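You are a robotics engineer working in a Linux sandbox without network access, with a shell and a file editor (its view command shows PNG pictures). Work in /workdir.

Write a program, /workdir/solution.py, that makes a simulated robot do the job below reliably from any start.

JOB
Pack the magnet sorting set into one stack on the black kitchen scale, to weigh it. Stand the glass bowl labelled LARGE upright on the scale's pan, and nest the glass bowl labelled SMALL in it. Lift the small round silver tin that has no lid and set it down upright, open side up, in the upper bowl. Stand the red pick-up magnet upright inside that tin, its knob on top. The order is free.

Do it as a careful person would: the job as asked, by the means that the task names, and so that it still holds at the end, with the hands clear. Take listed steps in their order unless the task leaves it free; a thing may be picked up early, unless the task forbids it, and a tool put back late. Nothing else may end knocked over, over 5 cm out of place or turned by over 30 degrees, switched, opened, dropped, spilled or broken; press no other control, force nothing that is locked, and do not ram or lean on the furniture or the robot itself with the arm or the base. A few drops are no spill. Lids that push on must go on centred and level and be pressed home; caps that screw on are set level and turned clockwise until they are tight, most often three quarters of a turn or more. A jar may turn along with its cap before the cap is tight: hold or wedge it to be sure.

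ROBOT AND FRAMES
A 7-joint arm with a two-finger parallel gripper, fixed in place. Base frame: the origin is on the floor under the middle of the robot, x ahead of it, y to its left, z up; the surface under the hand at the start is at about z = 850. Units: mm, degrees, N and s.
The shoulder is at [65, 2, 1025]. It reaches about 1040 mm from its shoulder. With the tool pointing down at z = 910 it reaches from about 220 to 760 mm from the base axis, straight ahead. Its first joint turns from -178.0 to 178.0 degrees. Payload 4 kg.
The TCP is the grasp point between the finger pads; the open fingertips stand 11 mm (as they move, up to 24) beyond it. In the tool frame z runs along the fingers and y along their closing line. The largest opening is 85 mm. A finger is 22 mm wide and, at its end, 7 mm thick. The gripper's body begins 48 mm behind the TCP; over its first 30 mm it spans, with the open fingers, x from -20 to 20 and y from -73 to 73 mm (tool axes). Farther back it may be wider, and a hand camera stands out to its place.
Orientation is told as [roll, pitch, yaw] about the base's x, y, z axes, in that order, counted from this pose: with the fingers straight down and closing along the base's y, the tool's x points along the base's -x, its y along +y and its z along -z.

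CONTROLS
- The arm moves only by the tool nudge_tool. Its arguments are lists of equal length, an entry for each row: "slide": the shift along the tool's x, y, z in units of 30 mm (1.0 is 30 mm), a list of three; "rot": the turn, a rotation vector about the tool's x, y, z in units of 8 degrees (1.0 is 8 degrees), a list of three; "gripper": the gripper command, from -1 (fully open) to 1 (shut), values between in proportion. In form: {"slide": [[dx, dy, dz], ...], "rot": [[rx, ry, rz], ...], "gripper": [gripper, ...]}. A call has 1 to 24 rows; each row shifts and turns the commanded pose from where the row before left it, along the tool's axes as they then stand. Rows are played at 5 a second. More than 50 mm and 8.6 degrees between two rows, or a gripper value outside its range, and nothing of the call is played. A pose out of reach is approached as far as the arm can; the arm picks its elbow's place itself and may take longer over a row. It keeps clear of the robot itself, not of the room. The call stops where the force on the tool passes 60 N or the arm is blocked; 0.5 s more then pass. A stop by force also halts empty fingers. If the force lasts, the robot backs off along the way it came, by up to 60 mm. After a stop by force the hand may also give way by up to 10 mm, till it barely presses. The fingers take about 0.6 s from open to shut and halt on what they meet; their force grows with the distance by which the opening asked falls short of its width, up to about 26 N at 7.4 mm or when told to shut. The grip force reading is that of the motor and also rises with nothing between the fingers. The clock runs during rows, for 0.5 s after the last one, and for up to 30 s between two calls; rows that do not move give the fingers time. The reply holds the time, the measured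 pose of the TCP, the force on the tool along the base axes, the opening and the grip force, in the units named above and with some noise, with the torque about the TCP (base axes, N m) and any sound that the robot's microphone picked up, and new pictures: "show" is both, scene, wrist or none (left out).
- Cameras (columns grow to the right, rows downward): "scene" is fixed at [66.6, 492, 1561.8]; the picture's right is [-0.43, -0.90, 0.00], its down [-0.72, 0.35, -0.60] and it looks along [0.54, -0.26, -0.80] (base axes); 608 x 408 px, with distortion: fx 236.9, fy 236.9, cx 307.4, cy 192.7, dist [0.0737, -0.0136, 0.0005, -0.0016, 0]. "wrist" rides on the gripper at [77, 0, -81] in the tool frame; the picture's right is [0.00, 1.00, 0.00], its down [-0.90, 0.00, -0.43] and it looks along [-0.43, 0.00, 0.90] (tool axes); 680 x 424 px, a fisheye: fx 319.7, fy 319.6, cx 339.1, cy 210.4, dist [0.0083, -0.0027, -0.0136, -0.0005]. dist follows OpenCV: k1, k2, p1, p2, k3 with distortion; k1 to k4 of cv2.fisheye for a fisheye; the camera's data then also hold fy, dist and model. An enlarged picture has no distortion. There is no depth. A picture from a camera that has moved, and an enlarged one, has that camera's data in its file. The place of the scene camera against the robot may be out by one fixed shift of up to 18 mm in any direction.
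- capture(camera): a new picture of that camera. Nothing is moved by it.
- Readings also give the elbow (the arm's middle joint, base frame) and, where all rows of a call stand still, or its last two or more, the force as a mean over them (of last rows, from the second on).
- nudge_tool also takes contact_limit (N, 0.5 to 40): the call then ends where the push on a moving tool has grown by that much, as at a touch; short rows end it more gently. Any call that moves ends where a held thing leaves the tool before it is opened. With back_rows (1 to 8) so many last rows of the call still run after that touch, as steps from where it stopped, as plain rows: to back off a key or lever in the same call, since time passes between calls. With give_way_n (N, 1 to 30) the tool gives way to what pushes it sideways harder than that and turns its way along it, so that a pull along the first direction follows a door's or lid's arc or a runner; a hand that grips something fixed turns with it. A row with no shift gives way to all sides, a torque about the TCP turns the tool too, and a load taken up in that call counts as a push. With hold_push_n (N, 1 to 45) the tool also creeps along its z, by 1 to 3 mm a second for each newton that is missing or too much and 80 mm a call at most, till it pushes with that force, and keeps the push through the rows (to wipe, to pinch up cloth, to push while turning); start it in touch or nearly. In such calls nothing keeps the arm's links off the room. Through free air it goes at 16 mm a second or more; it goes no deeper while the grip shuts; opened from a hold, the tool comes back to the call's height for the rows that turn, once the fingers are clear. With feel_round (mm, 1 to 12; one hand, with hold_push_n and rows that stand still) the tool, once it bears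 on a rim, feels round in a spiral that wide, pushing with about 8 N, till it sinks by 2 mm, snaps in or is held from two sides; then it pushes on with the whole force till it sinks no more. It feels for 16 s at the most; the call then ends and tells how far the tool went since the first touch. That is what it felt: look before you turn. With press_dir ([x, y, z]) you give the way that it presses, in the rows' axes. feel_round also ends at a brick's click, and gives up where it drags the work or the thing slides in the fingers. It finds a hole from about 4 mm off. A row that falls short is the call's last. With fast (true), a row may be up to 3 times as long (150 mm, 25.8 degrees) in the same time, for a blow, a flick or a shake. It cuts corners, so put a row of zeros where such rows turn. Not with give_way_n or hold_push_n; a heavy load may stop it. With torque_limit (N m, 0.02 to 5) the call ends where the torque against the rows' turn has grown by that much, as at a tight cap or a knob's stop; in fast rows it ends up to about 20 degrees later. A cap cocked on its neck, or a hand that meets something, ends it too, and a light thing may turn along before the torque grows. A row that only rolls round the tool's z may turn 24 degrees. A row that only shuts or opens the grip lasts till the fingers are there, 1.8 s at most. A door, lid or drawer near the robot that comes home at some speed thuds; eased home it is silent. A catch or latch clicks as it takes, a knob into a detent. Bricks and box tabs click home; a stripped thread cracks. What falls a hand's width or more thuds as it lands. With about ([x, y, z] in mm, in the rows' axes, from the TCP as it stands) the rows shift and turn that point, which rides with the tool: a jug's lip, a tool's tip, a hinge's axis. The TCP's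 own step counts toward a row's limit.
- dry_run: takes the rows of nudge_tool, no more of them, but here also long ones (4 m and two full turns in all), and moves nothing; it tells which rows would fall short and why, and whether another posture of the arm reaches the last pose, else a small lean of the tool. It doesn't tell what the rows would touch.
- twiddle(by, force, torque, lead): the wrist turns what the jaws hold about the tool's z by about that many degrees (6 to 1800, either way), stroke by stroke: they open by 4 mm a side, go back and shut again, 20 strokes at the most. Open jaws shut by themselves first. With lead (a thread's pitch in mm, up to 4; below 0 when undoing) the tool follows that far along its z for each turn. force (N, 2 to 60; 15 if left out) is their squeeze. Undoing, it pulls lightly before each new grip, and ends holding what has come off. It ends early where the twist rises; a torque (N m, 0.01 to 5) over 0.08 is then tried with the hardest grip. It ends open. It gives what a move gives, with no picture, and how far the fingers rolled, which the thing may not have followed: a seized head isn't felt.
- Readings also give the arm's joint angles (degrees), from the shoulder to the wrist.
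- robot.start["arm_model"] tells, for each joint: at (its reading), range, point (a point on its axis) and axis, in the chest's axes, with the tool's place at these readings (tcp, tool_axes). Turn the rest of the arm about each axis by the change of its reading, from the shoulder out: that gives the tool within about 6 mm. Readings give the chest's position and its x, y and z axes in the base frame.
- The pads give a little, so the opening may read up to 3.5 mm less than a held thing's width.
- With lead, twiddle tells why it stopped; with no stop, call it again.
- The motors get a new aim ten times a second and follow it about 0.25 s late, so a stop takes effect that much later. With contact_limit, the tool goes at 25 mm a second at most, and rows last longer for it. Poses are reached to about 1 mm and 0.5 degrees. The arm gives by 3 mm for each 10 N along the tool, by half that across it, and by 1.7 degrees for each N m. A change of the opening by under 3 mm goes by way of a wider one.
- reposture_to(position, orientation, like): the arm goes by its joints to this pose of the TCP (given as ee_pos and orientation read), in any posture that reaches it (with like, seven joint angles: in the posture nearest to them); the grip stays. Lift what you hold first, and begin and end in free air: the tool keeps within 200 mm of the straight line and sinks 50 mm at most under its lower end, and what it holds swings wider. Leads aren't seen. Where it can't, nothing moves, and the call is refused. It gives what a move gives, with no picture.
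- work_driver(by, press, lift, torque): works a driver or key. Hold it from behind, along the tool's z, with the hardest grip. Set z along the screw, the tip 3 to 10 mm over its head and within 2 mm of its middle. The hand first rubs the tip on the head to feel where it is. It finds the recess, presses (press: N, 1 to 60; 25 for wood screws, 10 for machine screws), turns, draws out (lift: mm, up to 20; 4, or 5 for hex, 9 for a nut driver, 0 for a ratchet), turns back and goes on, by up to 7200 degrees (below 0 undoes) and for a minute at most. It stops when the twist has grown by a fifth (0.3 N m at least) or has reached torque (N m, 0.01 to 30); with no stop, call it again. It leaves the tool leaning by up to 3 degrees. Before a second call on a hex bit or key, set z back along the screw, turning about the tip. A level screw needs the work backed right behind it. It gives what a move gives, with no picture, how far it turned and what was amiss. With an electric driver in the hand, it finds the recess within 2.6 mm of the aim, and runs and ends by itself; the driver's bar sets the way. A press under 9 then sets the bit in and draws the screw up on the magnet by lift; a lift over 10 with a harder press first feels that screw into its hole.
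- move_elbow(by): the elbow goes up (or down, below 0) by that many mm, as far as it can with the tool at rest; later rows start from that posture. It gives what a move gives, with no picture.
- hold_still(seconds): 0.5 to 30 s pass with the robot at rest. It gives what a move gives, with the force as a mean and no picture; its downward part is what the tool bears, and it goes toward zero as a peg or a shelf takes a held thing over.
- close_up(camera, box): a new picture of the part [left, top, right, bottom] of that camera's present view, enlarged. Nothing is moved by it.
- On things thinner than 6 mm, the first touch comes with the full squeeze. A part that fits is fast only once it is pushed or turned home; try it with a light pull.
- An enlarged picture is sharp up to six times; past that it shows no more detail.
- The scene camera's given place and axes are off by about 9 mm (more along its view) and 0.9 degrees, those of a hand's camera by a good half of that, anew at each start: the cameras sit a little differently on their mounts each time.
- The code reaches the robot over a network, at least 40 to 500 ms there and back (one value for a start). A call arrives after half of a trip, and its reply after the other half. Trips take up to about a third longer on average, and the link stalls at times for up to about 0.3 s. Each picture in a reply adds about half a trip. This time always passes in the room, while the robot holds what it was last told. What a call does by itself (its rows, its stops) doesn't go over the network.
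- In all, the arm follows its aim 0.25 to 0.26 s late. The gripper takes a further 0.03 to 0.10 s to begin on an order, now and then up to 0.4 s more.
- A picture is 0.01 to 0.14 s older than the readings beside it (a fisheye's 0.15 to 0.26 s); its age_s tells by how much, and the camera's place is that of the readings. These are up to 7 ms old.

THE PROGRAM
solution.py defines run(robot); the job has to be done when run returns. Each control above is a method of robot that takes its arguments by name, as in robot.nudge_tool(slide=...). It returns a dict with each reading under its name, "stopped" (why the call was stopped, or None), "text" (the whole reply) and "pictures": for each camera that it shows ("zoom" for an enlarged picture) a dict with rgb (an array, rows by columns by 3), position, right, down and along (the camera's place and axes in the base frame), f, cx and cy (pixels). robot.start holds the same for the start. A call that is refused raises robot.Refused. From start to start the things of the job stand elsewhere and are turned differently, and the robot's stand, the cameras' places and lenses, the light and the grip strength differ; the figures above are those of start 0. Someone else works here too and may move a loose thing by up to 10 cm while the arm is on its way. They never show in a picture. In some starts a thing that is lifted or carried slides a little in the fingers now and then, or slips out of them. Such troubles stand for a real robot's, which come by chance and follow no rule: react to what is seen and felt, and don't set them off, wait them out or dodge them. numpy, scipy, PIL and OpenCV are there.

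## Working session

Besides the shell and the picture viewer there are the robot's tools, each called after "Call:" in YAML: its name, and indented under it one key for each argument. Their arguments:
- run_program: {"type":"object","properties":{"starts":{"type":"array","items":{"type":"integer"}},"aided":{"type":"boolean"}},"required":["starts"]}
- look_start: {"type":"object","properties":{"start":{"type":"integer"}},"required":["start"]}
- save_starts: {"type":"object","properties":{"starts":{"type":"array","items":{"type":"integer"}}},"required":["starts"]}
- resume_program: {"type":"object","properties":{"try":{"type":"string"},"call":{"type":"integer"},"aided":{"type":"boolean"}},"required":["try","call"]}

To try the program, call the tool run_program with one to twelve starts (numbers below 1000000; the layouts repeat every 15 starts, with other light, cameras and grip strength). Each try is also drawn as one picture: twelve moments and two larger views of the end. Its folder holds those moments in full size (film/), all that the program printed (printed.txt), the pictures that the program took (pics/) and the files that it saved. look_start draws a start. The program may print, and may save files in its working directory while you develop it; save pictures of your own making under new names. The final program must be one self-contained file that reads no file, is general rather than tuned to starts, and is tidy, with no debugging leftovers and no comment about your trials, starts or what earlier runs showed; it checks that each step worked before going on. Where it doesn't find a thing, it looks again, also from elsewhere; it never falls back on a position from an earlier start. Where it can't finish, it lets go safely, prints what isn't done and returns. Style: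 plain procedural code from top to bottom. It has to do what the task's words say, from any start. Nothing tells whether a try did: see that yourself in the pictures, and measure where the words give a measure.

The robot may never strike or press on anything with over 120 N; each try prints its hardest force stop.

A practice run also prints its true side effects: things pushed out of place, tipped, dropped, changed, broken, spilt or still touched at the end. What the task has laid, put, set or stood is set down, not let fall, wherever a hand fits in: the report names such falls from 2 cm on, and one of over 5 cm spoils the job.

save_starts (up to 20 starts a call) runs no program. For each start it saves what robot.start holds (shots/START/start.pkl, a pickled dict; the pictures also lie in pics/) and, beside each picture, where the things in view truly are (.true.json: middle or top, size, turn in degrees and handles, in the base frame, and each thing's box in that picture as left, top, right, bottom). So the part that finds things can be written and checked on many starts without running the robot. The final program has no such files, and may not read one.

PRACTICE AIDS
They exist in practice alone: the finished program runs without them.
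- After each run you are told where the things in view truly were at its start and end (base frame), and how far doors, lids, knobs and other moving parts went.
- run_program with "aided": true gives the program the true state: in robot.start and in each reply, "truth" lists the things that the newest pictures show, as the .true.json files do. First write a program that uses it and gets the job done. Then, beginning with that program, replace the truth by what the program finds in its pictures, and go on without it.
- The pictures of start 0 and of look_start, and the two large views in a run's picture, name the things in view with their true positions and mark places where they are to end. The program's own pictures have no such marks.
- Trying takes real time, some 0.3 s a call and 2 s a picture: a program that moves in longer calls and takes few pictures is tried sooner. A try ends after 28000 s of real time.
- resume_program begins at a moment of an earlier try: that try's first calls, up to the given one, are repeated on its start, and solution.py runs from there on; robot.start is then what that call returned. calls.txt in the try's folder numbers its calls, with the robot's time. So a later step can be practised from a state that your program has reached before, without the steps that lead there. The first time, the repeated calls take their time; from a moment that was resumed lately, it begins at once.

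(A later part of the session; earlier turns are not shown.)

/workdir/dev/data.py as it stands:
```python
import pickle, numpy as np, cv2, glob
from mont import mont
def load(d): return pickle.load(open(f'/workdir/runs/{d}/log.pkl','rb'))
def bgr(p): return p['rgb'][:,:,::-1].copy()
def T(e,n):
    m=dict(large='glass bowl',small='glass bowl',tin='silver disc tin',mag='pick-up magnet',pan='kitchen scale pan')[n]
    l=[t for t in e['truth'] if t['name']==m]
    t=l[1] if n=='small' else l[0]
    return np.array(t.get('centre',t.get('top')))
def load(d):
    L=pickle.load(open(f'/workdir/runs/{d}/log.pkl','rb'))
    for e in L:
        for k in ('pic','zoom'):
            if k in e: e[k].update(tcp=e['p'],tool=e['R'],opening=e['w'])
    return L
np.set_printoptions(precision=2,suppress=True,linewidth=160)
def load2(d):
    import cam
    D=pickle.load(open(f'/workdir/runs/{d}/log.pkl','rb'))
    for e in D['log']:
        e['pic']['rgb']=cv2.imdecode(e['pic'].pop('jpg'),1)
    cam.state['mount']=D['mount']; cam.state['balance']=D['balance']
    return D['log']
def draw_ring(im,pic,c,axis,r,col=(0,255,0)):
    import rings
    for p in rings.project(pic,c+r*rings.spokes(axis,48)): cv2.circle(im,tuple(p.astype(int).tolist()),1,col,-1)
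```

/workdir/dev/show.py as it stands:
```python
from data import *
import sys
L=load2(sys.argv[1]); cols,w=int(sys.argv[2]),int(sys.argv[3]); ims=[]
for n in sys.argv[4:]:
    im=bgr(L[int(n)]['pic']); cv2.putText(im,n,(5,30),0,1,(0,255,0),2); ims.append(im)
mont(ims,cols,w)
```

```bash
cd /workdir/runs; grep -n " 28[6-9]\.\| 29[0-4]\." 013_start21/calls.txt; grep -n " 37[89]\.\| 38[0-5]\." 013_start28/calls.txt; for s in 27 19 24; do echo == $s; awk '/put_on_stack magnet/{f=1} f' 013_start$s/out.txt | grep -v "sightings\|scale_score" | tail -12 | cut -c1-150; done
cat > /workdir/solution.py <<'E'
import numpy as np
def T(r):
    return [(t["name"][:6], t["centre"], t.get("tilt")) for t in r["truth"] if t["name"] in ("silver disc tin", "pick-up magnet")]
def run(robot):
    print(robot.start["ee_pos"], robot.start.get("orientation"))
    for k in range(15):
        r = robot.nudge_tool(slide=[[0, 0, 2 / 30], [0, 0, 0], [0, 0, 0]], rot=[[0, 0, 0]] * 3, gripper=[1] * 3, show="wrist")
        print(r["ee_pos"], r["wrist_force"], r["grip_width"], T(r), r["stopped"], "sound" in r["text"] and r["text"][-150:])
        if r["wrist_force"][2] > 15: break
E
```

```text
232:232 286.2 s nudge_tool
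233:233 286.5 s close_up
234:234 287.6 s nudge_tool
235:235 287.9 s close_up
236:236 289.0 s nudge_tool
237:237 289.9 s nudge_tool
238:238 290.8 s nudge_tool
239:239 293.4 s nudge_tool
240:240 294.8 s nudge_tool
325:325 378.0 s nudge_tool
326:326 378.9 s nudge_tool
327:327 379.1 s close_up
328:328 380.1 s nudge_tool
329:329 380.3 s close_up
330:330 381.4 s nudge_tool
331:331 382.3 s nudge_tool
332:332 383.1 s nudge_tool
333:333 385.1 s nudge_tool
== 27
 266.2   carry -> (True, array([ 421.2,  413.5, 1013.4]), 21.0)
 267.5   refit -> #109 tin [422.2 411.8 896.9] tilt 1 q 1.00 TRUE [422.0, 413.0, 896.0] tilt 0
 272.3   refit -> #111 magnet [420.7 410.8 937. ] tilt 1 q 0.90 TRUE [420.0, 412.0, 936.0] tilt 3
 272.3   track_held -> (True, '[421.4 410.7 936.5] tilt 0 q 0.00')
 273.6   refit -> #113 tin [422.  410.7 899.4] tilt 9 q 0.72 TRUE [422.0, 413.0, 896.0] tilt 0
 279.2   stopped: stopped in row 14: the force on the tool changed by as much  [421.5, 414.7, 943.5] [0.8, 0.4, 1.1] w 21.0
 279.2   lower -> 0.3 seat [421.6 412.2 892. ]
 282.3  check_stack 
 284.0   refit -> #115 tin [421.7 412.2 897.2] tilt 1 q 0.81 TRUE [421.0, 414.0, 896.0] tilt 0
 284.0   refit -> #115 magnet [422.4 413.4 916.8] tilt 2 q 1.00 TRUE [422.0, 414.0, 914.0] tilt 3
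 284.0  check_stack -> ['LARGE', 'SMALL', 'tin', 'magnet']
 286.9  END LARGE TRUE [421.0, 412.0, 896.0] tilt 0 SMALL TRUE [421.0, 412.0, 910.0] tilt 0 tin TRUE [421.0, 414.0, 896.0] tilt 0 magnet TRUE [422.0, 
== 19
 425.1   carry -> (True, array([ 369.8,  358.3, 1011.1]), 20.2)
 426.6   refit -> #179 tin [371.5 359.9 896.6] tilt 1 q 0.89 TRUE [372.0, 360.0, 896.0] tilt 0
 431.5   refit -> #181 magnet [372.5 361.  937.2] tilt 5 q 0.87 TRUE [374.0, 361.0, 937.0] tilt 4
 431.5   track_held -> (True, '[372.4 360.6 936.6] tilt 0 q 0.00')
 433.0   refit -> #183 tin [371.7 359.2 896.3] tilt 3 q 0.77 TRUE [372.0, 360.0, 896.0] tilt 0
 437.6   stopped: stopped in row 12: the force on the tool changed by as much  [371.9, 359.5, 942.6] [0.1, -0.3, 1.1] w 20.2
 437.6   lower -> 0.5 seat [371.4 359.6 891.3]
 441.0  check_stack 
 442.8   refit -> #185 tin [371.8 359.5 897. ] tilt 1 q 0.81 TRUE [372.0, 360.0, 896.0] tilt 0
 442.8   refit -> #185 magnet [372.3 360.5 916.8] tilt 5 q 1.00 TRUE [373.0, 360.0, 914.0] tilt 4
 442.8  check_stack -> ['LARGE', 'SMALL', 'tin', 'magnet']
 445.8  END LARGE TRUE [366.0, 363.0, 896.0] tilt 0 SMALL TRUE [366.0, 363.0, 910.0] tilt 0 tin TRUE [372.0, 360.0, 896.0] tilt 0 magnet TRUE [373.0, 
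== 24
 232.6   carry -> (True, array([ 370. ,  417.8, 1021.1]), 20.4)
 233.7   refit -> #113 tin [370.7 418.8 898.8] tilt 1 q 1.00 TRUE [369.0, 419.0, 899.0] tilt 0
 238.3   refit -> #115 magnet [371.2 418.7 938.4] tilt 3 q 0.92 TRUE [371.0, 417.0, 937.0] tilt 5
 238.3   track_held -> (True, '[370.9 418.6 938.2] tilt 0 q 0.00')
 239.5   refit -> #117 tin [370.5 418.7 898.8] tilt 2 q 0.75 TRUE [369.0, 419.0, 899.0] tilt 0
 244.3   stopped: stopped in row 12: the force on the tool changed by as much  [369.1, 419.5, 945.5] [0.4, 0.0, 0.0] w 20.4
 244.3   lower -> 1.6 seat [370.5 419.1 893.6]
 247.3  check_stack 
 249.0   refit -> #119 tin [370.6 419.  899.3] tilt 2 q 0.78 TRUE [369.0, 419.0, 899.0] tilt 0
 249.0   refit -> #119 magnet [370.9 419.2 918.9] tilt 5 q 1.00 TRUE [370.0, 419.0, 916.0] tilt 5
 249.0  check_stack -> ['LARGE', 'SMALL', 'tin', 'magnet']
 251.8  END LARGE TRUE [370.0, 415.0, 896.0] tilt 0 SMALL TRUE [369.0, 415.0, 912.0] tilt 0 tin TRUE [369.0, 419.0, 899.0] tilt 0 magnet TRUE [370.0, 
```

Call:
resume_program:
  try: "013_start21"
  call: 238
  aided: true

```text
start 21: the program ran to its end; ended at 309 s after 13 calls; force stops 0; side effects: pickup magnet is still touched; picture: runs/014_start21/film.png
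truly, at the start (base frame, mm): glass bowl middle [781.0, 290.0, 890.0], turned -90.0 degrees; kitchen scale pan top [418.0, 465.0, 868.0], turned -90.0 degrees; glass bowl middle [549.0, 16.0, 890.0], turned -90.0 degrees; silver disc tin middle [601.0, 205.0, 871.0], turned -110.0 degrees; pick-up magnet middle [292.0, 142.0, 872.0], turned 23.0 degrees; foam screen wiper middle [530.0, -320.0, 865.0]; tied cable bundle middle [657.0, -82.0, 861.0], turned -90.0 degrees; usb stick middle [500.0, -400.0, 854.0], turned -65.0 degrees; video cable middle [713.0, -168.0, 862.0]; bend of the ribbon cable middle [778.0, -112.0, 889.0], turned to -0.0 degrees (shut -80.0, open 80.0); red magnet lead middle [764.0, -105.0, 859.0]; bend of the ribbon cable middle [771.0, -73.0, 869.0], turned to 0.1 degrees (shut -80.0, open 80.0); plywood sheet middle [756.0, -242.0, 852.0], turned -85.0 degrees; white jumper wire middle [807.0, -157.0, 886.0]; bend of the ribbon cable middle [813.0, -106.0, 898.0], turned to 0.0 degrees (shut -80.0, open 80.0); green jumper wire middle [827.0, -168.0, 910.0]
truly, at the end (base frame, mm): glass bowl middle [416.0, 461.0, 896.0], turned -58.0 degrees; kitchen scale pan top [418.0, 465.0, 868.0], turned -90.0 degrees; glass bowl middle [416.0, 461.0, 910.0], turned -35.0 degrees; silver disc tin middle [418.0, 462.0, 896.0], turned -78.0 degrees; pick-up magnet middle [420.0, 459.0, 918.0], turned 62.0 degrees; kitchen scale middle [400.0, 465.0, 859.0], turned -90.0 degrees; kitchen scale tare button middle [314.0, 410.0, 869.0], slid to -0.0 (shut 0.0, open 2.0); blue binder clip jaw middle [733.0, 540.0, 856.0], turned to -0.0 degrees (shut 0.0, open 38.0); blue binder clip middle [733.0, 540.0, 854.0], turned -150.0 degrees; blue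 binder clip lever middle [742.0, 525.0, 855.0], turned to -0.0 degrees (shut 0.0, open 160.0); eraser middle [735.0, 645.0, 856.0], turned -82.0 degrees; plywood base board middle [669.0, 155.0, 856.0], turned -85.0 degrees; cell tester test button middle [540.0, 844.0, 876.0], slid to -0.0 (shut 0.0, open 5.0); cell tester middle [519.0, 875.0, 862.0], turned -90.0 degrees
truly, parts that move: bend of the ribbon cable turns from -80 (shut) to 80 (open) degrees: -0 at the start, -0 to -0 on the way, -0 at the end; bend of the ribbon cable turns from -80 (shut) to 80 (open) degrees: 0.1 at the start, 0.1 to 0.1 on the way, 0.1 at the end; bend of the ribbon cable turns from -80 (shut) to 80 (open) degrees: 0 at the start, 0 to 0 on the way, 0 at the end; kitchen scale tare button slides from 0 (shut) to 2 (open) mm: -0 at the start, -0 to -0 on the way, -0 at the end; blue binder clip jaw turns from 0 (shut) to 38 (open) degrees: -0 at the start, -0 to -0 on the way, -0 at the end; cell tester test button slides from 0 (shut) to 5 (open) mm: -0 at the start, -0 to -0 on the way, -0 at the end; bend of the ribbon cable turns from -80 (shut) to 80 (open) degrees: 0 at the start, 0 to 0 on the way, 0 at the end; bend of the ribbon cable turns from -80 (shut) to 80 (open) degrees: 0 at the start, 0 to 0 on the way, 0 at the end
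[415.9, 459.8, 962.5] [0.3, -3.9, -37.7]
[416.0, 459.7, 960.3] [0.8, 0.4, -0.2] 20.4 [('silver', [417.0, 461.0, 896.0], 0), ('pick-u', [417.0, 459.0, 932.0], 4)] None False
[416.9, 459.2, 958.4] [-0.2, -0.1, -0.9] 20.4 [('silver', [417.0, 461.0, 896.0], 0), ('pick-u', [418.0, 459.0, 930.0], 4)] None False
[416.8, 459.3, 956.3] [0.2, -0.2, 1.4] 20.4 [('silver', [417.0, 461.0, 896.0], 0), ('pick-u', [418.0, 459.0, 928.0], 4)] None False
[416.9, 459.2, 954.5] [0.1, 0.2, -0.2] 20.4 [('silver', [417.0, 461.0, 896.0], 0), ('pick-u', [418.0, 459.0, 926.0], 4)] None False
[416.9, 459.3, 952.3] [0.2, -1.2, -0.1] 20.4 [('silver', [417.0, 461.0, 896.0], 0), ('pick-u', [418.0, 459.0, 924.0], 4)] None False
[417.0, 459.3, 950.0] [-0.4, 0.7, -0.6] 20.4 [('silver', [417.0, 461.0, 896.0], 0), ('pick-u', [418.0, 459.0, 922.0], 4)] None False
[416.9, 459.6, 947.4] [0.3, -0.3, -0.9] 20.4 [('silver', [417.0, 461.0, 896.0], 0), ('pick-u', [418.0, 459.0, 919.0], 4)] None False
[418.0, 459.4, 946.7] [-0.1, -0.1, 2.3] 20.4 [('silver', [418.0, 461.0, 896.0], 0), ('pick-u', [419.0, 459.0, 919.0], 4)] None False
[417.9, 459.6, 946.6] [0.1, 0.1, 4.4] 20.4 [('silver', [418.0, 461.0, 896.0], 0), ('pick-u', [419.0, 459.0, 918.0], 4)] None False
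[418.0, 459.1, 946.5] [-0.6, 0.5, 6.1] 20.4 [('silver', [418.0, 461.0, 896.0], 0), ('pick-u', [419.0, 458.0, 918.0], 4)] None False
[418.5, 459.2, 946.4] [-0.4, -0.9, 9.7] 20.4 [('silver', [418.0, 461.0, 896.0], 0), ('pick-u', [420.0, 458.0, 918.0], 4)] None False
[418.4, 459.3, 946.3] [0.6, -0.4, 14.2] 20.4 [('silver', [418.0, 461.0, 896.0], 0), ('pick-u', [420.0, 459.0, 918.0], 4)] None False
[418.4, 459.6, 946.2] [0.5, -2.2, 15.1] 20.4 [('silver', [418.0, 462.0, 896.0], 0), ('pick-u', [420.0, 459.0, 918.0], 4)] None False
```

Call:
resume_program:
  try: "013_start28"
  call: 332
  aided: true

```text
start 28: the program ran to its end; ended at 403 s after 15 calls; force stops 0; side effects: pickup magnet is still touched; picture: runs/015_start28/film.png
truly, at the start (base frame, mm): glass bowl middle [731.0, 290.0, 890.0], turned -90.0 degrees; kitchen scale pan top [368.0, 465.0, 868.0], turned -90.0 degrees; glass bowl middle [499.0, 16.0, 890.0], turned -90.0 degrees; silver disc tin middle [541.0, 249.0, 871.0], turned 101.0 degrees; pick-up magnet middle [285.0, 264.0, 872.0], turned -139.0 degrees; plywood base board middle [619.0, 155.0, 856.0], turned -85.0 degrees; kitchen scale tare button middle [264.0, 410.0, 869.0], slid to -0.0 (shut 0.0, open 2.0); kitchen scale middle [350.0, 465.0, 859.0], turned -90.0 degrees; bend of the ribbon cable middle [723.0, 89.0, 870.0], turned to 0.0 degrees (shut -80.0, open 80.0); tied cable bundle middle [607.0, -82.0, 861.0], turned -90.0 degrees; bend of the ribbon cable middle [746.0, 30.0, 884.0], turned to 0.0 degrees (shut -80.0, open 80.0)
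truly, at the end (base frame, mm): glass bowl middle [369.0, 460.0, 896.0], turned -65.0 degrees; kitchen scale pan top [368.0, 465.0, 868.0], turned -90.0 degrees; glass bowl middle [369.0, 460.0, 911.0], turned -46.0 degrees; silver disc tin middle [374.0, 459.0, 898.0], turned 132.0 degrees; pick-up magnet middle [374.0, 457.0, 915.0], turned -133.0 degrees; kitchen scale middle [350.0, 465.0, 859.0], turned -90.0 degrees; kitchen scale tare button middle [264.0, 410.0, 869.0], slid to -0.0 (shut 0.0, open 2.0); blue binder clip jaw middle [683.0, 540.0, 856.0], turned to -0.0 degrees (shut 0.0, open 38.0); blue binder clip middle [683.0, 540.0, 854.0], turned -150.0 degrees; eraser middle [685.0, 645.0, 856.0], turned -82.0 degrees; plywood base board middle [619.0, 155.0, 856.0], turned -85.0 degrees; cell tester middle [469.0, 875.0, 862.0], turned -90.0 degrees
truly, parts that move: kitchen scale tare button slides from 0 (shut) to 2 (open) mm: -0 at the start, -0 to -0 on the way, -0 at the end; bend of the ribbon cable turns from -80 (shut) to 80 (open) degrees: 0 at the start, 0 to 0 on the way, 0 at the end; bend of the ribbon cable turns from -80 (shut) to 80 (open) degrees: 0 at the start, 0 to 0 on the way, 0 at the end; bend of the ribbon cable turns from -80 (shut) to 80 (open) degrees: 0 at the start, 0 to 0 on the way, 0 at the end; bend of the ribbon cable turns from -80 (shut) to 80 (open) degrees: -0 at the start, -0 to -0 on the way, -0 at the end; bend of the ribbon cable turns from -80 (shut) to 80 (open) degrees: 0.1 at the start, 0.1 to 0.1 on the way, 0.1 at the end; bend of the ribbon cable turns from -80 (shut) to 80 (open) degrees: 0.1 at the start, 0.1 to 0.1 on the way, 0.1 at the end; bend of the ribbon cable turns from -80 (shut) to 80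 (open) degrees: 0 at the start, 0 to 0 on the way, 0 at the end
[369.4, 458.6, 965.6] [-0.5, -4.4, -34.4]
[369.2, 458.6, 963.5] [0.1, 0.3, -1.3] 20.2 [('silver', [372.0, 459.0, 898.0], 0), ('pick-u', [372.0, 457.0, 934.0], 4)] None False
[369.3, 457.5, 962.4] [0.0, -0.3, 0.0] 20.2 [('silver', [372.0, 459.0, 898.0], 0), ('pick-u', [372.0, 455.0, 933.0], 4)] None False
[370.0, 458.0, 960.1] [0.9, -0.5, 0.5] 20.2 [('silver', [372.0, 459.0, 898.0], 0), ('pick-u', [373.0, 456.0, 931.0], 4)] None False
[369.8, 457.1, 958.4] [0.1, 0.1, 0.8] 20.2 [('silver', [371.0, 458.0, 898.0], 0), ('pick-u', [373.0, 455.0, 929.0], 4)] None False
[369.8, 457.2, 958.2] [0.2, -0.6, 3.3] 20.2 [('silver', [371.0, 459.0, 898.0], 0), ('pick-u', [373.0, 455.0, 929.0], 4)] None False
[369.9, 457.6, 958.0] [-0.6, -0.5, 7.2] 20.2 [('silver', [372.0, 459.0, 898.0], 0), ('pick-u', [373.0, 456.0, 929.0], 4)] None False
[370.1, 457.8, 957.9] [-0.3, -0.8, 10.8] 20.2 [('silver', [372.0, 459.0, 898.0], 0), ('pick-u', [373.0, 456.0, 929.0], 4)] None False
[369.9, 458.3, 957.8] [0.4, -0.3, 13.8] 20.2 [('silver', [372.0, 460.0, 898.0], 0), ('pick-u', [373.0, 456.0, 929.0], 4)] None False
[369.6, 457.7, 946.8] [1.1, 0.0, -0.6] 20.2 [('silver', [373.0, 458.0, 900.0], 1), ('pick-u', [372.0, 456.0, 918.0], 4)] None False
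[370.7, 458.6, 945.2] [0.3, 0.1, 1.1] 20.2 [('silver', [374.0, 459.0, 899.0], 1), ('pick-u', [373.0, 457.0, 916.0], 4)] None False
[370.6, 458.3, 944.9] [-0.9, -0.3, 2.4] 20.2 [('silver', [373.0, 458.0, 898.0], 1), ('pick-u', [373.0, 456.0, 916.0], 4)] None False
[370.4, 458.3, 944.8] [0.6, 0.2, 4.1] 20.2 [('silver', [373.0, 458.0, 898.0], 1), ('pick-u', [373.0, 456.0, 916.0], 4)] None False
[370.5, 458.4, 944.6] [-1.4, -1.2, 7.8] 20.2 [('silver', [374.0, 458.0, 898.0], 1), ('pick-u', [373.0, 456.0, 916.0], 4)] None False
[370.5, 458.4, 944.5] [-1.1, 0.0, 10.1] 20.2 [('silver', [374.0, 459.0, 898.0], 1), ('pick-u', [373.0, 456.0, 915.0], 4)] None False
[370.7, 458.7, 944.4] [-0.4, -0.5, 13.4] 20.2 [('silver', [374.0, 459.0, 898.0], 1), ('pick-u', [374.0, 457.0, 915.0], 4)] None False
```

```bash
cat > /workdir/solution.py <<'E'
import numpy as np
def T(r):
    return [(t["name"][:6], t["centre"], t.get("tilt")) for t in r["truth"] if t["name"] in ("silver disc tin", "pick-up magnet")]
def run(robot):
    r = robot.nudge_tool(slide=[[0, 0, 2 / 30]] * 10, rot=[[0, 0, 0]] * 10, gripper=[1] * 10, show="wrist", contact_limit=3)
    print(r["ee_pos"], r["wrist_force"], r["grip_width"], T(r), r["stopped"])
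    for k in range(12):
        r = robot.nudge_tool(slide=[[0, 0, 2 / 30], [0, 0, 0], [0, 0, 0]], rot=[[0, 0, 0]] * 3, gripper=[1] * 3, show="wrist")
        print(r["ee_pos"], r["wrist_force"], r["grip_width"], T(r), r["stopped"])
        if r["wrist_force"][2] > 32: break
    print(r["text"])
E
```

```text
(no output)
```

Call:
resume_program:
  try: "013_start21"
  call: 238
  aided: true

```text
start 21: the program ran to its end; ended at 310 s after 13 calls; force stops 0; side effects: pickup magnet is still touched; picture: runs/016_start21/film.png
truly, at the start (base frame, mm): glass bowl middle [781.0, 290.0, 890.0], turned -90.0 degrees; kitchen scale pan top [418.0, 465.0, 868.0], turned -90.0 degrees; glass bowl middle [549.0, 16.0, 890.0], turned -90.0 degrees; silver disc tin middle [601.0, 205.0, 871.0], turned -110.0 degrees; pick-up magnet middle [292.0, 142.0, 872.0], turned 23.0 degrees; foam screen wiper middle [530.0, -320.0, 865.0]; tied cable bundle middle [657.0, -82.0, 861.0], turned -90.0 degrees; usb stick middle [500.0, -400.0, 854.0], turned -65.0 degrees; video cable middle [713.0, -168.0, 862.0]; bend of the ribbon cable middle [778.0, -112.0, 889.0], turned to -0.0 degrees (shut -80.0, open 80.0); red magnet lead middle [764.0, -105.0, 859.0]; bend of the ribbon cable middle [771.0, -73.0, 869.0], turned to 0.1 degrees (shut -80.0, open 80.0); plywood sheet middle [756.0, -242.0, 852.0], turned -85.0 degrees; white jumper wire middle [807.0, -157.0, 886.0]; bend of the ribbon cable middle [813.0, -106.0, 898.0], turned to 0.0 degrees (shut -80.0, open 80.0); green jumper wire middle [827.0, -168.0, 910.0]
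truly, at the end (base frame, mm): glass bowl middle [416.0, 461.0, 896.0], turned -58.0 degrees; kitchen scale pan top [418.0, 465.0, 868.0], turned -90.0 degrees; glass bowl middle [416.0, 461.0, 910.0], turned -35.0 degrees; silver disc tin middle [420.0, 463.0, 896.0], turned -78.0 degrees; pick-up magnet middle [421.0, 460.0, 922.0], turned 62.0 degrees; kitchen scale middle [400.0, 465.0, 859.0], turned -90.0 degrees; kitchen scale tare button middle [314.0, 410.0, 869.0], slid to -0.0 (shut 0.0, open 2.0); blue binder clip jaw middle [733.0, 540.0, 856.0], turned to -0.0 degrees (shut 0.0, open 38.0); blue binder clip middle [733.0, 540.0, 854.0], turned -150.0 degrees; blue binder clip lever middle [742.0, 525.0, 855.0], turned to -0.0 degrees (shut 0.0, open 160.0); eraser middle [735.0, 645.0, 856.0], turned -82.0 degrees; plywood base board middle [669.0, 155.0, 856.0], turned -85.0 degrees; cell tester test button middle [540.0, 844.0, 876.0], slid to -0.0 (shut 0.0, open 5.0); cell tester middle [519.0, 875.0, 862.0], turned -90.0 degrees
truly, parts that move: bend of the ribbon cable turns from -80 (shut) to 80 (open) degrees: -0 at the start, -0 to -0 on the way, -0 at the end; bend of the ribbon cable turns from -80 (shut) to 80 (open) degrees: 0.1 at the start, 0.1 to 0.1 on the way, 0.1 at the end; bend of the ribbon cable turns from -80 (shut) to 80 (open) degrees: 0 at the start, 0 to 0 on the way, 0 at the end; kitchen scale tare button slides from 0 (shut) to 2 (open) mm: -0 at the start, -0 to -0 on the way, -0 at the end; blue binder clip jaw turns from 0 (shut) to 38 (open) degrees: -0 at the start, -0 to -0 on the way, -0 at the end; blue binder clip lever turns from 0 (shut) to 160 (open) degrees: -0 at the start, -0 to -0 on the way, -0 at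 the end; cell tester test button slides from 0 (shut) to 5 (open) mm: -0 at the start, -0 to -0 on the way, -0 at the end
[417.5, 458.7, 951.2] [0.9, 0.3, 0.6] 20.4 [('silver', [418.0, 461.0, 896.0], 0), ('pick-u', [419.0, 458.0, 923.0], 4)] stopped in row 7: the force on the tool changed by as much as was asked; the commanded pose now lies on the row's line, as far along as the tool got
[417.5, 459.0, 951.1] [0.1, -1.0, 3.2] 20.4 [('silver', [418.0, 461.0, 896.0], 0), ('pick-u', [419.0, 458.0, 923.0], 4)] None
[417.4, 459.3, 950.9] [-0.5, 0.0, 4.9] 20.4 [('silver', [418.0, 462.0, 896.0], 0), ('pick-u', [419.0, 459.0, 923.0], 4)] None
[417.8, 460.2, 951.0] [-0.3, -1.0, 6.5] 20.4 [('silver', [418.0, 462.0, 896.0], 0), ('pick-u', [419.0, 459.0, 923.0], 4)] None
[417.8, 460.4, 950.9] [-0.3, -0.1, 10.8] 20.4 [('silver', [419.0, 463.0, 896.0], 0), ('pick-u', [419.0, 460.0, 923.0], 4)] None
[417.8, 460.5, 950.7] [-0.9, 0.0, 13.4] 20.4 [('silver', [419.0, 463.0, 896.0], 0), ('pick-u', [419.0, 460.0, 922.0], 4)] None
[417.9, 460.6, 950.6] [0.7, -0.1, 15.5] 20.4 [('silver', [419.0, 463.0, 896.0], 0), ('pick-u', [419.0, 460.0, 922.0], 4)] None
[418.3, 460.6, 950.5] [-0.9, -0.6, 18.2] 20.4 [('silver', [419.0, 463.0, 896.0], 0), ('pick-u', [420.0, 460.0, 922.0], 4)] None
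[418.6, 460.8, 949.4] [-0.1, -0.4, 18.2] 20.4 [('silver', [419.0, 463.0, 896.0], 0), ('pick-u', [420.0, 460.0, 922.0], 4)] None
[418.9, 460.6, 947.1] [-0.5, 1.8, 17.4] 20.4 [('silver', [419.0, 463.0, 896.0], 0), ('pick-u', [420.0, 460.0, 922.0], 4)] None
[419.2, 460.3, 944.5] [-0.9, -0.2, 17.5] 20.4 [('silver', [419.0, 463.0, 896.0], 0), ('pick-u', [420.0, 460.0, 922.0], 4)] None
[419.6, 460.6, 942.7] [-0.3, -0.8, 19.3] 20.4 [('silver', [420.0, 463.0, 896.0], 0), ('pick-u', [421.0, 460.0, 922.0], 4)] None
[419.3, 460.5, 940.8] [-0.5, -0.6, 18.8] 20.4 [('silver', [420.0, 463.0, 896.0], 0), ('pick-u', [421.0, 460.0, 922.0], 4)] None
time: 310.1
ee_pos: [419.3, 460.5, 940.8]
orientation: [1.2, -4.1, -37.8]
wrist_force: [-0.5, -0.6, 18.8]
mean force: [0.19, -0.29, 18.38]
torque: [0.02, -0.08, 0.01]
grip_width: 20.4
grasp_force: 33.6
joint angles: [41.4, 44.2, -26.8, 64.9, 23.5, 74.9, 74.6]
elbow: [280.7, 188.6, 1329.0]
joints allow a turn about the tool's z of: [290.0, -120.0]
chest position: [-0.1, -0.2, 1024.9]
chest axes: [[1.0, 0.0, 0.0003], [0.0, 1.0, 0.0003], [-0.0003, -0.0003, 1.0]]
```

```bash
cd /workdir/dev; python3 show.py 013_start28 4 400 160 164 168 170 172 174 178 184
```

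```text
(no output)
```

View /workdir/v/a.png

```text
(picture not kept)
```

```bash
cat > /workdir/solution.py <<'E'
import numpy as np
def T(r):
    return [(t["name"][:6], t["centre"], t.get("tilt")) for t in r["truth"] if t["name"] in ("silver disc tin", "pick-up magnet", "glass bowl")]
def go(robot, dz, g, n=1, **k):
    r = robot.nudge_tool(slide=[[0, 0, dz / 30]] * n + [[0, 0, 0]] * 2, rot=[[0, 0, 0]] * (n + 2), gripper=[g] * (n + 2), show="wrist", **k)
    print(r["ee_pos"], r["wrist_force"], r["grip_width"], T(r), r["stopped"] and "stop")
    return r
def run(robot):
    go(robot, 2, 1, 10, contact_limit=3)
    go(robot, 0, 0.2)
    go(robot, -13, 0.2, 2)
    go(robot, 0, 1, 2)
    go(robot, 2, 1, 10, contact_limit=3)
    for k in range(16):
        r = go(robot, 2, 1)
        if r["wrist_force"][2] > 45: break
    go(robot, -15, 1, 4)
E
```

```text
(no output)
```

Call:
resume_program:
  try: "013_start21"
  call: 238
  aided: true

```text
start 21: the program ran to its end; ended at 325 s after 22 calls; force stops 0; side effects: none; picture: runs/017_start21/film.png
truly, at the start (base frame, mm): glass bowl middle [781.0, 290.0, 890.0], turned -90.0 degrees; kitchen scale pan top [418.0, 465.0, 868.0], turned -90.0 degrees; glass bowl middle [549.0, 16.0, 890.0], turned -90.0 degrees; silver disc tin middle [601.0, 205.0, 871.0], turned -110.0 degrees; pick-up magnet middle [292.0, 142.0, 872.0], turned 23.0 degrees; foam screen wiper middle [530.0, -320.0, 865.0]; tied cable bundle middle [657.0, -82.0, 861.0], turned -90.0 degrees; usb stick middle [500.0, -400.0, 854.0], turned -65.0 degrees; video cable middle [713.0, -168.0, 862.0]; bend of the ribbon cable middle [778.0, -112.0, 889.0], turned to -0.0 degrees (shut -80.0, open 80.0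); red magnet lead middle [764.0, -105.0, 859.0]; bend of the ribbon cable middle [771.0, -73.0, 869.0], turned to 0.1 degrees (shut -80.0, open 80.0); plywood sheet middle [756.0, -242.0, 852.0], turned -85.0 degrees; white jumper wire middle [807.0, -157.0, 886.0]; bend of the ribbon cable middle [813.0, -106.0, 898.0], turned to 0.0 degrees (shut -80.0, open 80.0); green jumper wire middle [827.0, -168.0, 910.0]
truly, at the end (base frame, mm): glass bowl middle [416.0, 461.0, 896.0], turned -58.0 degrees; kitchen scale pan top [418.0, 465.0, 868.0], turned -90.0 degrees; glass bowl middle [416.0, 461.0, 910.0], turned -35.0 degrees; silver disc tin middle [420.0, 460.0, 896.0], turned -78.0 degrees; pick-up magnet middle [422.0, 458.0, 914.0], turned 62.0 degrees; kitchen scale middle [400.0, 465.0, 859.0], turned -90.0 degrees; kitchen scale tare button middle [314.0, 410.0, 869.0], slid to -0.0 (shut 0.0, open 2.0); blue binder clip jaw middle [733.0, 540.0, 856.0], turned to -0.0 degrees (shut 0.0, open 38.0); blue binder clip middle [733.0, 540.0, 854.0], turned -150.0 degrees; eraser middle [735.0, 645.0, 856.0], turned -82.0 degrees; plywood base board middle [669.0, 155.0, 856.0], turned -85.0 degrees; cell tester test button middle [540.0, 844.0, 876.0], slid to -0.0 (shut 0.0, open 5.0); cell tester middle [519.0, 875.0, 862.0], turned -90.0 degrees
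truly, parts that move: bend of the ribbon cable turns from -80 (shut) to 80 (open) degrees: -0 at the start, -0 to -0 on the way, -0 at the end; bend of the ribbon cable turns from -80 (shut) to 80 (open) degrees: 0.1 at the start, 0.1 to 0.1 on the way, 0.1 at the end; bend of the ribbon cable turns from -80 (shut) to 80 (open) degrees: 0 at the start, 0 to 0 on the way, 0 at the end; kitchen scale tare button slides from 0 (shut) to 2 (open) mm: -0 at the start, -0 to -0 on the way, -0 at the end; blue binder clip jaw turns from 0 (shut) to 38 (open) degrees: -0 at the start, -0 to -0 on the way, -0 at the end; blue binder clip lever turns from 0 (shut) to 160 (open) degrees: -0 at the start, -0 to -0 on the way, -0 at the end; cell tester test button slides from 0 (shut) to 5 (open) mm: -0 at the start, -0 to -0 on the way, -0 at the end
, [419.0, 463.0, 896.0], 0), ('pick-u', [420.0, 459.0, 922.0], 4)] None
[417.7, 460.6, 968.7] [-1.3, -1.1, 15.8] 0.1 [('glass ', [416.0, 461.0, 896.0], 0), ('glass ', [416.0, 461.0, 910.0], 0), ('silver', [420.0, 463.0, 896.0], 0), ('pick-u', [421.0, 460.0, 922.0], 4)] None
[417.7, 460.8, 968.6] [0.4, -1.0, 19.7] 0.1 [('glass ', [416.0, 461.0, 896.0], 0), ('glass ', [416.0, 461.0, 910.0], 0), ('silver', [420.0, 463.0, 896.0], 0), ('pick-u', [421.0, 460.0, 922.0], 4)] None
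[417.9, 461.1, 968.7] [0.2, -1.2, 21.3] 0.1 [('glass ', [416.0, 461.0, 896.0], 0), ('glass ', [416.0, 461.0, 910.0], 0), ('silver', [420.0, 464.0, 896.0], 0), ('pick-u', [421.0, 461.0, 922.0], 4)] None
[418.1, 461.0, 968.7] [-0.7, -0.3, 23.7] 0.1 [('glass ', [416.0, 461.0, 896.0], 0), ('glass ', [416.0, 461.0, 910.0], 0), ('silver', [420.0, 464.0, 896.0], 0), ('pick-u', [421.0, 461.0, 922.0], 4)] None
[418.1, 461.1, 968.6] [0.4, -0.3, 25.8] 0.1 [('glass ', [416.0, 461.0, 896.0], 0), ('glass ', [416.0, 461.0, 910.0], 0), ('silver', [421.0, 464.0, 896.0], 0), ('pick-u', [421.0, 461.0, 922.0], 4)] None
[417.8, 461.6, 959.6] [0.5, -0.1, 14.6] 0.1 [('glass ', [416.0, 461.0, 896.0], 0), ('glass ', [416.0, 461.0, 910.0], 0), ('silver', [422.0, 463.0, 896.0], 0), ('pick-u', [424.0, 461.0, 913.0], 1)] None
[417.9, 461.3, 959.6] [-0.5, 0.4, 16.6] 0.1 [('glass ', [416.0, 461.0, 896.0], 0), ('glass ', [416.0, 461.0, 910.0], 0), ('silver', [422.0, 462.0, 896.0], 0), ('pick-u', [424.0, 461.0, 913.0], 1)] None
[418.2, 461.2, 959.5] [-0.4, 0.5, 20.0] 0.1 [('glass ', [416.0, 461.0, 896.0], 0), ('glass ', [416.0, 461.0, 910.0], 0), ('silver', [422.0, 462.0, 896.0], 0), ('pick-u', [424.0, 461.0, 913.0], 1)] None
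[418.2, 461.4, 959.4] [-0.1, -1.0, 23.9] 0.1 [('glass ', [416.0, 461.0, 896.0], 0), ('glass ', [416.0, 461.0, 910.0], 0), ('silver', [422.0, 462.0, 896.0], 0), ('pick-u', [424.0, 461.0, 913.0], 2)] None
[418.3, 461.2, 959.1] [-0.7, 0.9, 27.5] 0.1 [('glass ', [416.0, 461.0, 896.0], 0), ('glass ', [416.0, 461.0, 910.0], 0), ('silver', [423.0, 463.0, 896.0], 0), ('pick-u', [424.0, 461.0, 913.0], 1)] None
[418.2, 461.3, 959.1] [-0.5, -0.7, 27.1] 0.1 [('glass ', [416.0, 461.0, 896.0], 0), ('glass ', [416.0, 461.0, 910.0], 0), ('silver', [423.0, 463.0, 896.0], 1), ('pick-u', [424.0, 461.0, 913.0], 2)] None
[415.3, 459.7, 996.1] [-1.0, -0.5, 0.0] 0.1 [('glass ', [416.0, 461.0, 896.0], 0), ('glass ', [416.0, 461.0, 910.0], 0), ('silver', [420.0, 460.0, 896.0], 0), ('pick-u', [422.0, 458.0, 914.0], 1)] None
```

```bash
cd /workdir/runs; awk '$1>119 && $1<200' 013_start28/out.txt | grep -v "sightings\|scale_score\|read_label" | cut -c1-140; echo; echo == 19; awk '$1>231 && $1<410' 013_start19/out.txt | grep -v "scale_score\|read_label" | cut -c1-170
```

```text
 119.5   refit -> #41 SMALL None TRUE [499.0, 16.0, 890.0] tilt 0
 119.5   refit -> #41 LARGE [368.6 461.8 896.4] tilt 1 q 0.91 TRUE [368.0, 461.0, 896.0] tilt 0
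 119.5   CHECK ['LARGE'] TRUTH ['LARGE']
 119.5  check_stack -> ['LARGE']
 119.5  find SMALL
 125.0   rough_fits -> #42 SMALL ['[499.   14.4 889.6] tilt 1 q 1.00']
 125.0   refit -> #43 SMALL [499.3  14.1 889.8] tilt 2 q 1.00 TRUE [499.0, 16.0, 890.0] tilt 0
 125.0  find -> (True, '[498.8  14.9 889.8] tilt 0 q 1.00', 'TRUE [499.0, 16.0, 890.0] tilt 0')
 125.0  pick SMALL
 125.0   choose_grasp -> (0.0, 13)
 129.8   refit -> #45 SMALL [499.7  13.6 889.6] tilt 2 q 0.91 TRUE [499.0, 16.0, 890.0] tilt 0
 134.4   refit -> #47 SMALL [500.3  12.4 890.6] tilt 4 q 0.98 TRUE [499.0, 16.0, 890.0] tilt 0
 135.9  pick -> (True, 5.1)
 135.9  put_on_stack SMALL
 138.4   refit -> #49 SMALL [504.3  13.3 925.8] tilt 4 q 0.94 TRUE [497.0, 17.0, 932.0] tilt 1
 138.4   track_held -> (True, '[500.3  13.1 925.2] tilt 1 q 0.00')
 140.5   refit -> #51 SMALL [504.2  13.3 933.4] tilt 4 q 0.94 TRUE [497.0, 17.0, 940.0] tilt 1
 140.5   track_held -> (True, '[500.1  13.1 933.4] tilt 1 q 0.00')
 145.4   refit -> #53 SMALL None TRUE [402.0, 308.0, 903.0] tilt 28
 145.4   track_held -> (True, '[409.2 324.1 933.1] tilt 0 q 0.00')
 148.3   refit -> #55 SMALL None TRUE [405.0, 309.0, 950.0] tilt 23
 148.3   track_held -> (True, '[409.2 323.4 977.6] tilt 0 q 0.00')
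 151.6   refit -> #57 SMALL None TRUE [366.0, 448.0, 951.0] tilt 22
 151.6   track_held -> (True, '[366.5 462.3 977.8] tilt 0 q 0.00')
 151.6   carry -> (True, array([ 334.4,  419.6, 1015.5]), 3.7)
 152.8   refit -> #59 LARGE None TRUE [346.0, 529.0, 896.0] tilt 0
 152.8   set_down ('SMALL', array([499.1,  15.1, 862.3]))
 157.6    refit -> #61 SMALL None TRUE [452.0, 142.0, 953.0] tilt 23
 157.6    track_held -> (True, '[460.9 153.3 980.1] tilt 0 q 0.00')
 161.1    refit -> #63 SMALL None TRUE [487.0, 5.0, 952.0] tilt 23
 161.1    track_held -> (True, '[498.5  13.  979. ] tilt 0 q 0.00')
 161.1    carry -> (True, array([ 445.2,   14.2, 1016.9]), 3.7)
 164.7    stopped: stopped in row 2: the force on the tool changed by as much a [443.9, 18.2, 942.8] [0.1, 0.3, -0.2] w 3.1
 164.7    lower -> 14.7 seat [499.1  15.1 862.3]
 167.9  check_stack 
 184.3   refit -> #73 SMALL None TRUE [499.0, 6.0, 890.0] tilt 0
 184.3   refit -> #73 LARGE None TRUE [346.0, 529.0, 896.0] tilt 0
 184.3   find scale
 188.4   find -> (True, '[366. 465. 868.] tilt 0 q 0.00', 'TRUE [368.0, 465.0, 868.0] tilt None')
 188.4   CHECK [] TRUTH []
 188.4  check_stack -> []
 188.4  find LARGE
 190.9   rough_fits -> #75 LARGE ['[346.4 528.7 895.9] tilt 1 q 0.98']
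 193.2   rough_fits -> #76 LARGE ['[346.9 528.4 895.4] tilt 2 q 0.95']
 193.2   refit -> #77 LARGE [347.4 528.8 895.4] tilt 2 q 0.98 TRUE [346.0, 529.0, 896.0] tilt 0
 193.2  find -> (True, '[346.4 528.9 895.4] tilt 0 q 0.98', 'TRUE [346.0, 529.0, 896.0] tilt 0')
 193.2  pick LARGE
 193.2   choose_grasp -> (0.0, 13)
 198.1   refit -> #79 LARGE [347.9 528.8 896.3] tilt 1 q 0.94 TRUE [346.0, 529.0, 896.0] tilt 0

== 19
 231.2   refit -> #86 tin None TRUE [365.0, 364.0, 995.0] tilt 16
 231.2   track_held -> (True, '[366.3 362.5 982.3] tilt 0 q 0.00')
 231.2   carry -> (True, array([ 369.2,  360.2, 1013.9]), 40.0)
 232.7   refit -> #88 SMALL None TRUE [366.0, 362.0, 910.0] tilt 0
 232.7   set_down ('tin', array([560.7, 133. , 861.2]))
 236.8    refit -> #90 tin [486.9 220.4 981.5] tilt 23 q 0.79 TRUE [487.0, 222.0, 993.0] tilt 16
 236.8    track_held -> (True, '[487.7 220.8 981.5] tilt 23 q 0.00')
 240.1    refit -> #92 tin None TRUE [558.0, 138.0, 992.0] tilt 7
 240.1    track_held -> (True, '[559.7 132.8 982.1] tilt 0 q 0.00')
 240.1    carry -> (True, array([ 557.7,  139.9, 1012.3]), 40.0)
 246.7    stopped: stopped in row 13: the force on the tool changed by as much  [558.6, 140.7, 893.6] [-0.3, 0.0, 0.8] w 40.0
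 246.7    lower -> -7.2 seat [560.7 133.  861.2]
 251.2  check_stack 
 256.0   refit -> #94 tin None TRUE [559.0, 139.0, 871.0] tilt 0
 272.1   refit -> #104 SMALL [367.2 363.2 909.7] tilt 1 q 0.89 TRUE [366.0, 362.0, 910.0] tilt 0
 272.1   CHECK ['LARGE', 'SMALL'] TRUTH ['LARGE', 'SMALL']
 272.1  check_stack -> ['LARGE', 'SMALL']
 272.1  find tin
 277.6   rough_fits -> #106 tin ['[558.5 139.  871.4] tilt 1 q 1.00']
 277.6   refit -> #107 tin [558.6 138.8 871.4] tilt 1 q 1.00 TRUE [559.0, 139.0, 871.0] tilt 0
 277.6  find -> (True, '[558.5 138.9 871.4] tilt 0 q 1.00', 'TRUE [559.0, 139.0, 871.0] tilt 0')
 277.6  pick tin
 277.6   choose_grasp -> (0.0, 0)
 282.3   refit -> #109 tin [558.2 138.8 871.3] tilt 0 q 1.00 TRUE [559.0, 139.0, 871.0] tilt 0
 287.3   refit -> #111 tin [558.  138.  870.5] tilt 1 q 1.00 TRUE [559.0, 139.0, 871.0] tilt 0
 289.1  pick -> (True, 40.1)
 289.1  put_on_stack tin
 291.4   refit -> #113 tin [556.8 138.8 893.3] tilt 10 q 0.67 TRUE [558.0, 139.0, 900.0] tilt 0
 291.4   track_held -> (True, '[558.5 139.3 893.3] tilt 10 q 0.00')
 294.0   refit -> #115 tin [555.9 138.3 905. ] tilt 11 q 0.65 TRUE [559.0, 138.0, 909.0] tilt 0
 294.0   track_held -> (True, '[558.8 138.5 902.8] tilt 10 q 0.00')
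 298.2   refit -> #117 tin [443.  270.  895.6] tilt 18 q 0.74 TRUE [439.0, 277.0, 910.0] tilt 11
 298.2   track_held -> (True, '[443.6 270.5 895.6] tilt 18 q 0.00')
 302.3   refit -> #119 tin [443.2 271.3 982.5] tilt 26 q 0.61 TRUE [440.0, 277.0, 992.0] tilt 11
 302.3   track_held -> (True, '[443.7 271.7 982.5] tilt 26 q 0.00')
 306.1   refit -> #121 tin None TRUE [365.0, 365.0, 994.0] tilt 16
 306.1   track_held -> (True, '[366.3 364.  981.7] tilt 0 q 0.00')
 306.1   carry -> (True, array([ 368.9,  361.8, 1013.2]), 40.1)
 307.5   refit -> #123 SMALL None TRUE [366.0, 362.0, 910.0] tilt 0
 307.5   set_down ('tin', array([558.6, 138.8, 862. ]))
 311.7    refit -> #125 tin [484.7 225.7 983.4] tilt 22 q 0.80 TRUE [485.0, 227.0, 995.0] tilt 15
 311.7    track_held -> (True, '[485.5 226.1 983.4] tilt 22 q 0.00')
 315.0    refit -> #127 tin None TRUE [555.0, 144.0, 994.0] tilt 7
 315.0    track_held -> (True, '[557.2 139.  983.7] tilt 0 q 0.00')
 315.0    carry -> (True, array([ 554.9,  146.9, 1014.7]), 40.1)
 321.7    stopped: stopped in row 13: the force on the tool changed by as much  [556.9, 146.1, 893.8] [0.1, -0.1, 0.0] w 40.1
 321.7    lower -> -8.5 seat [558.6 138.8 862. ]
 325.6  check_stack 
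 328.9   refit -> #129 tin None TRUE [557.0, 144.0, 871.0] tilt 0
 344.9   refit -> #139 SMALL [367.5 363.3 909.8] tilt 1 q 0.88 TRUE [366.0, 362.0, 910.0] tilt 0
 344.9   CHECK ['LARGE', 'SMALL'] TRUTH ['LARGE', 'SMALL']
 344.9  check_stack -> ['LARGE', 'SMALL']
 344.9  find tin
 350.3   rough_fits -> #141 tin ['[556.7 143.7 871.4] tilt 0 q 1.00']
 350.3   refit -> #142 tin [556.8 143.7 871.6] tilt 1 q 1.00 TRUE [557.0, 144.0, 871.0] tilt 0
 350.3  find -> (True, '[556.7 143.7 871.6] tilt 0 q 1.00', 'TRUE [557.0, 144.0, 871.0] tilt 0')
 350.3  pick tin
 350.3   choose_grasp -> (0.0, 0)
 354.9   refit -> #144 tin [556.4 143.5 870.9] tilt 0 q 1.00 TRUE [557.0, 144.0, 871.0] tilt 0
 359.8   refit -> #146 tin [556.4 142.9 870.4] tilt 1 q 1.00 TRUE [557.0, 144.0, 871.0] tilt 0
 362.1  pick -> (True, 39.8)
 362.1  put_on_stack tin
 364.4   refit -> #148 tin [555.2 141.5 889.5] tilt 9 q 0.84 TRUE [555.0, 145.0, 899.0] tilt 0
 364.4   track_held -> (True, '[556.1 141.7 889.5] tilt 9 q 0.00')
 367.0   refit -> #150 tin [551.8 145.8 909.1] tilt 12 q 0.66 TRUE [556.0, 145.0, 912.0] tilt 0
 367.0   track_held -> (True, '[554.8 146.7 909.1] tilt 11 q 0.00')
 370.9   refit -> #152 tin None TRUE [443.0, 275.0, 914.0] tilt 11
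 370.9   track_held -> (True, '[441.9 276.6 910.2] tilt 0 q 0.00')
 374.6   refit -> #154 tin None TRUE [443.0, 274.0, 976.0] tilt 11
 374.6   track_held -> (True, '[441.7 275.5 972.2] tilt 0 q 0.00')
 377.9   refit -> #156 tin None TRUE [368.0, 363.0, 977.0] tilt 11
 377.9   track_held -> (True, '[366.9 364.4 972.9] tilt 0 q 0.00')
 377.9   carry -> (True, array([365.4, 365.7, 996. ]), 39.5)
 379.4   refit -> #158 SMALL [369.7 359.1 909.6] tilt 6 q 0.56 TRUE [366.0, 362.0, 910.0] tilt 0
 385.5   refit -> #160 tin [363.4 364.7 920.9] tilt 14 q 0.86 TRUE [368.0, 362.0, 923.0] tilt 11
 385.5   track_held -> (True, '[364.1 365.4 920.9] tilt 14 q 0.00')
 392.1   stopped: stopped in row 14: the force on the tool changed by as much  [372.9, 359.8, 916.1] [-0.5, -0.3, 0.5] w 39.1
 392.1   lower -> -1.1 seat [366.9 363.1 887.3]
 395.6  check_stack 
 397.5   refit -> #162 tin [371.5 359.9 896.5] tilt 0 q 1.00 TRUE [372.0, 360.0, 896.0] tilt 0
 397.5   refit -> #162 magnet None TRUE [266.0, 227.0, 872.0] tilt 0
 397.5  check_stack -> ['LARGE', 'SMALL', 'tin']
 397.5  find magnet
 400.7   rough_fits -> #164 magnet ['[266.3 226.3 871.1] tilt 1 q 0.97']
 400.7   refit -> #165 magnet [265.9 226.8 873.2] tilt 1 q 1.00 TRUE [266.0, 227.0, 872.0] tilt 0
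 400.7  find -> (True, '[265.7 227.1 873.2] tilt 0 q 1.00', 'TRUE [266.0, 227.0, 872.0] tilt 0')
 400.7  pick magnet
 400.7   choose_grasp -> (0.0, 0)
 405.9   refit -> #167 magnet [264.7 227.  874.5] tilt 2 q 0.93 TRUE [266.0, 227.0, 872.0] tilt 0
```

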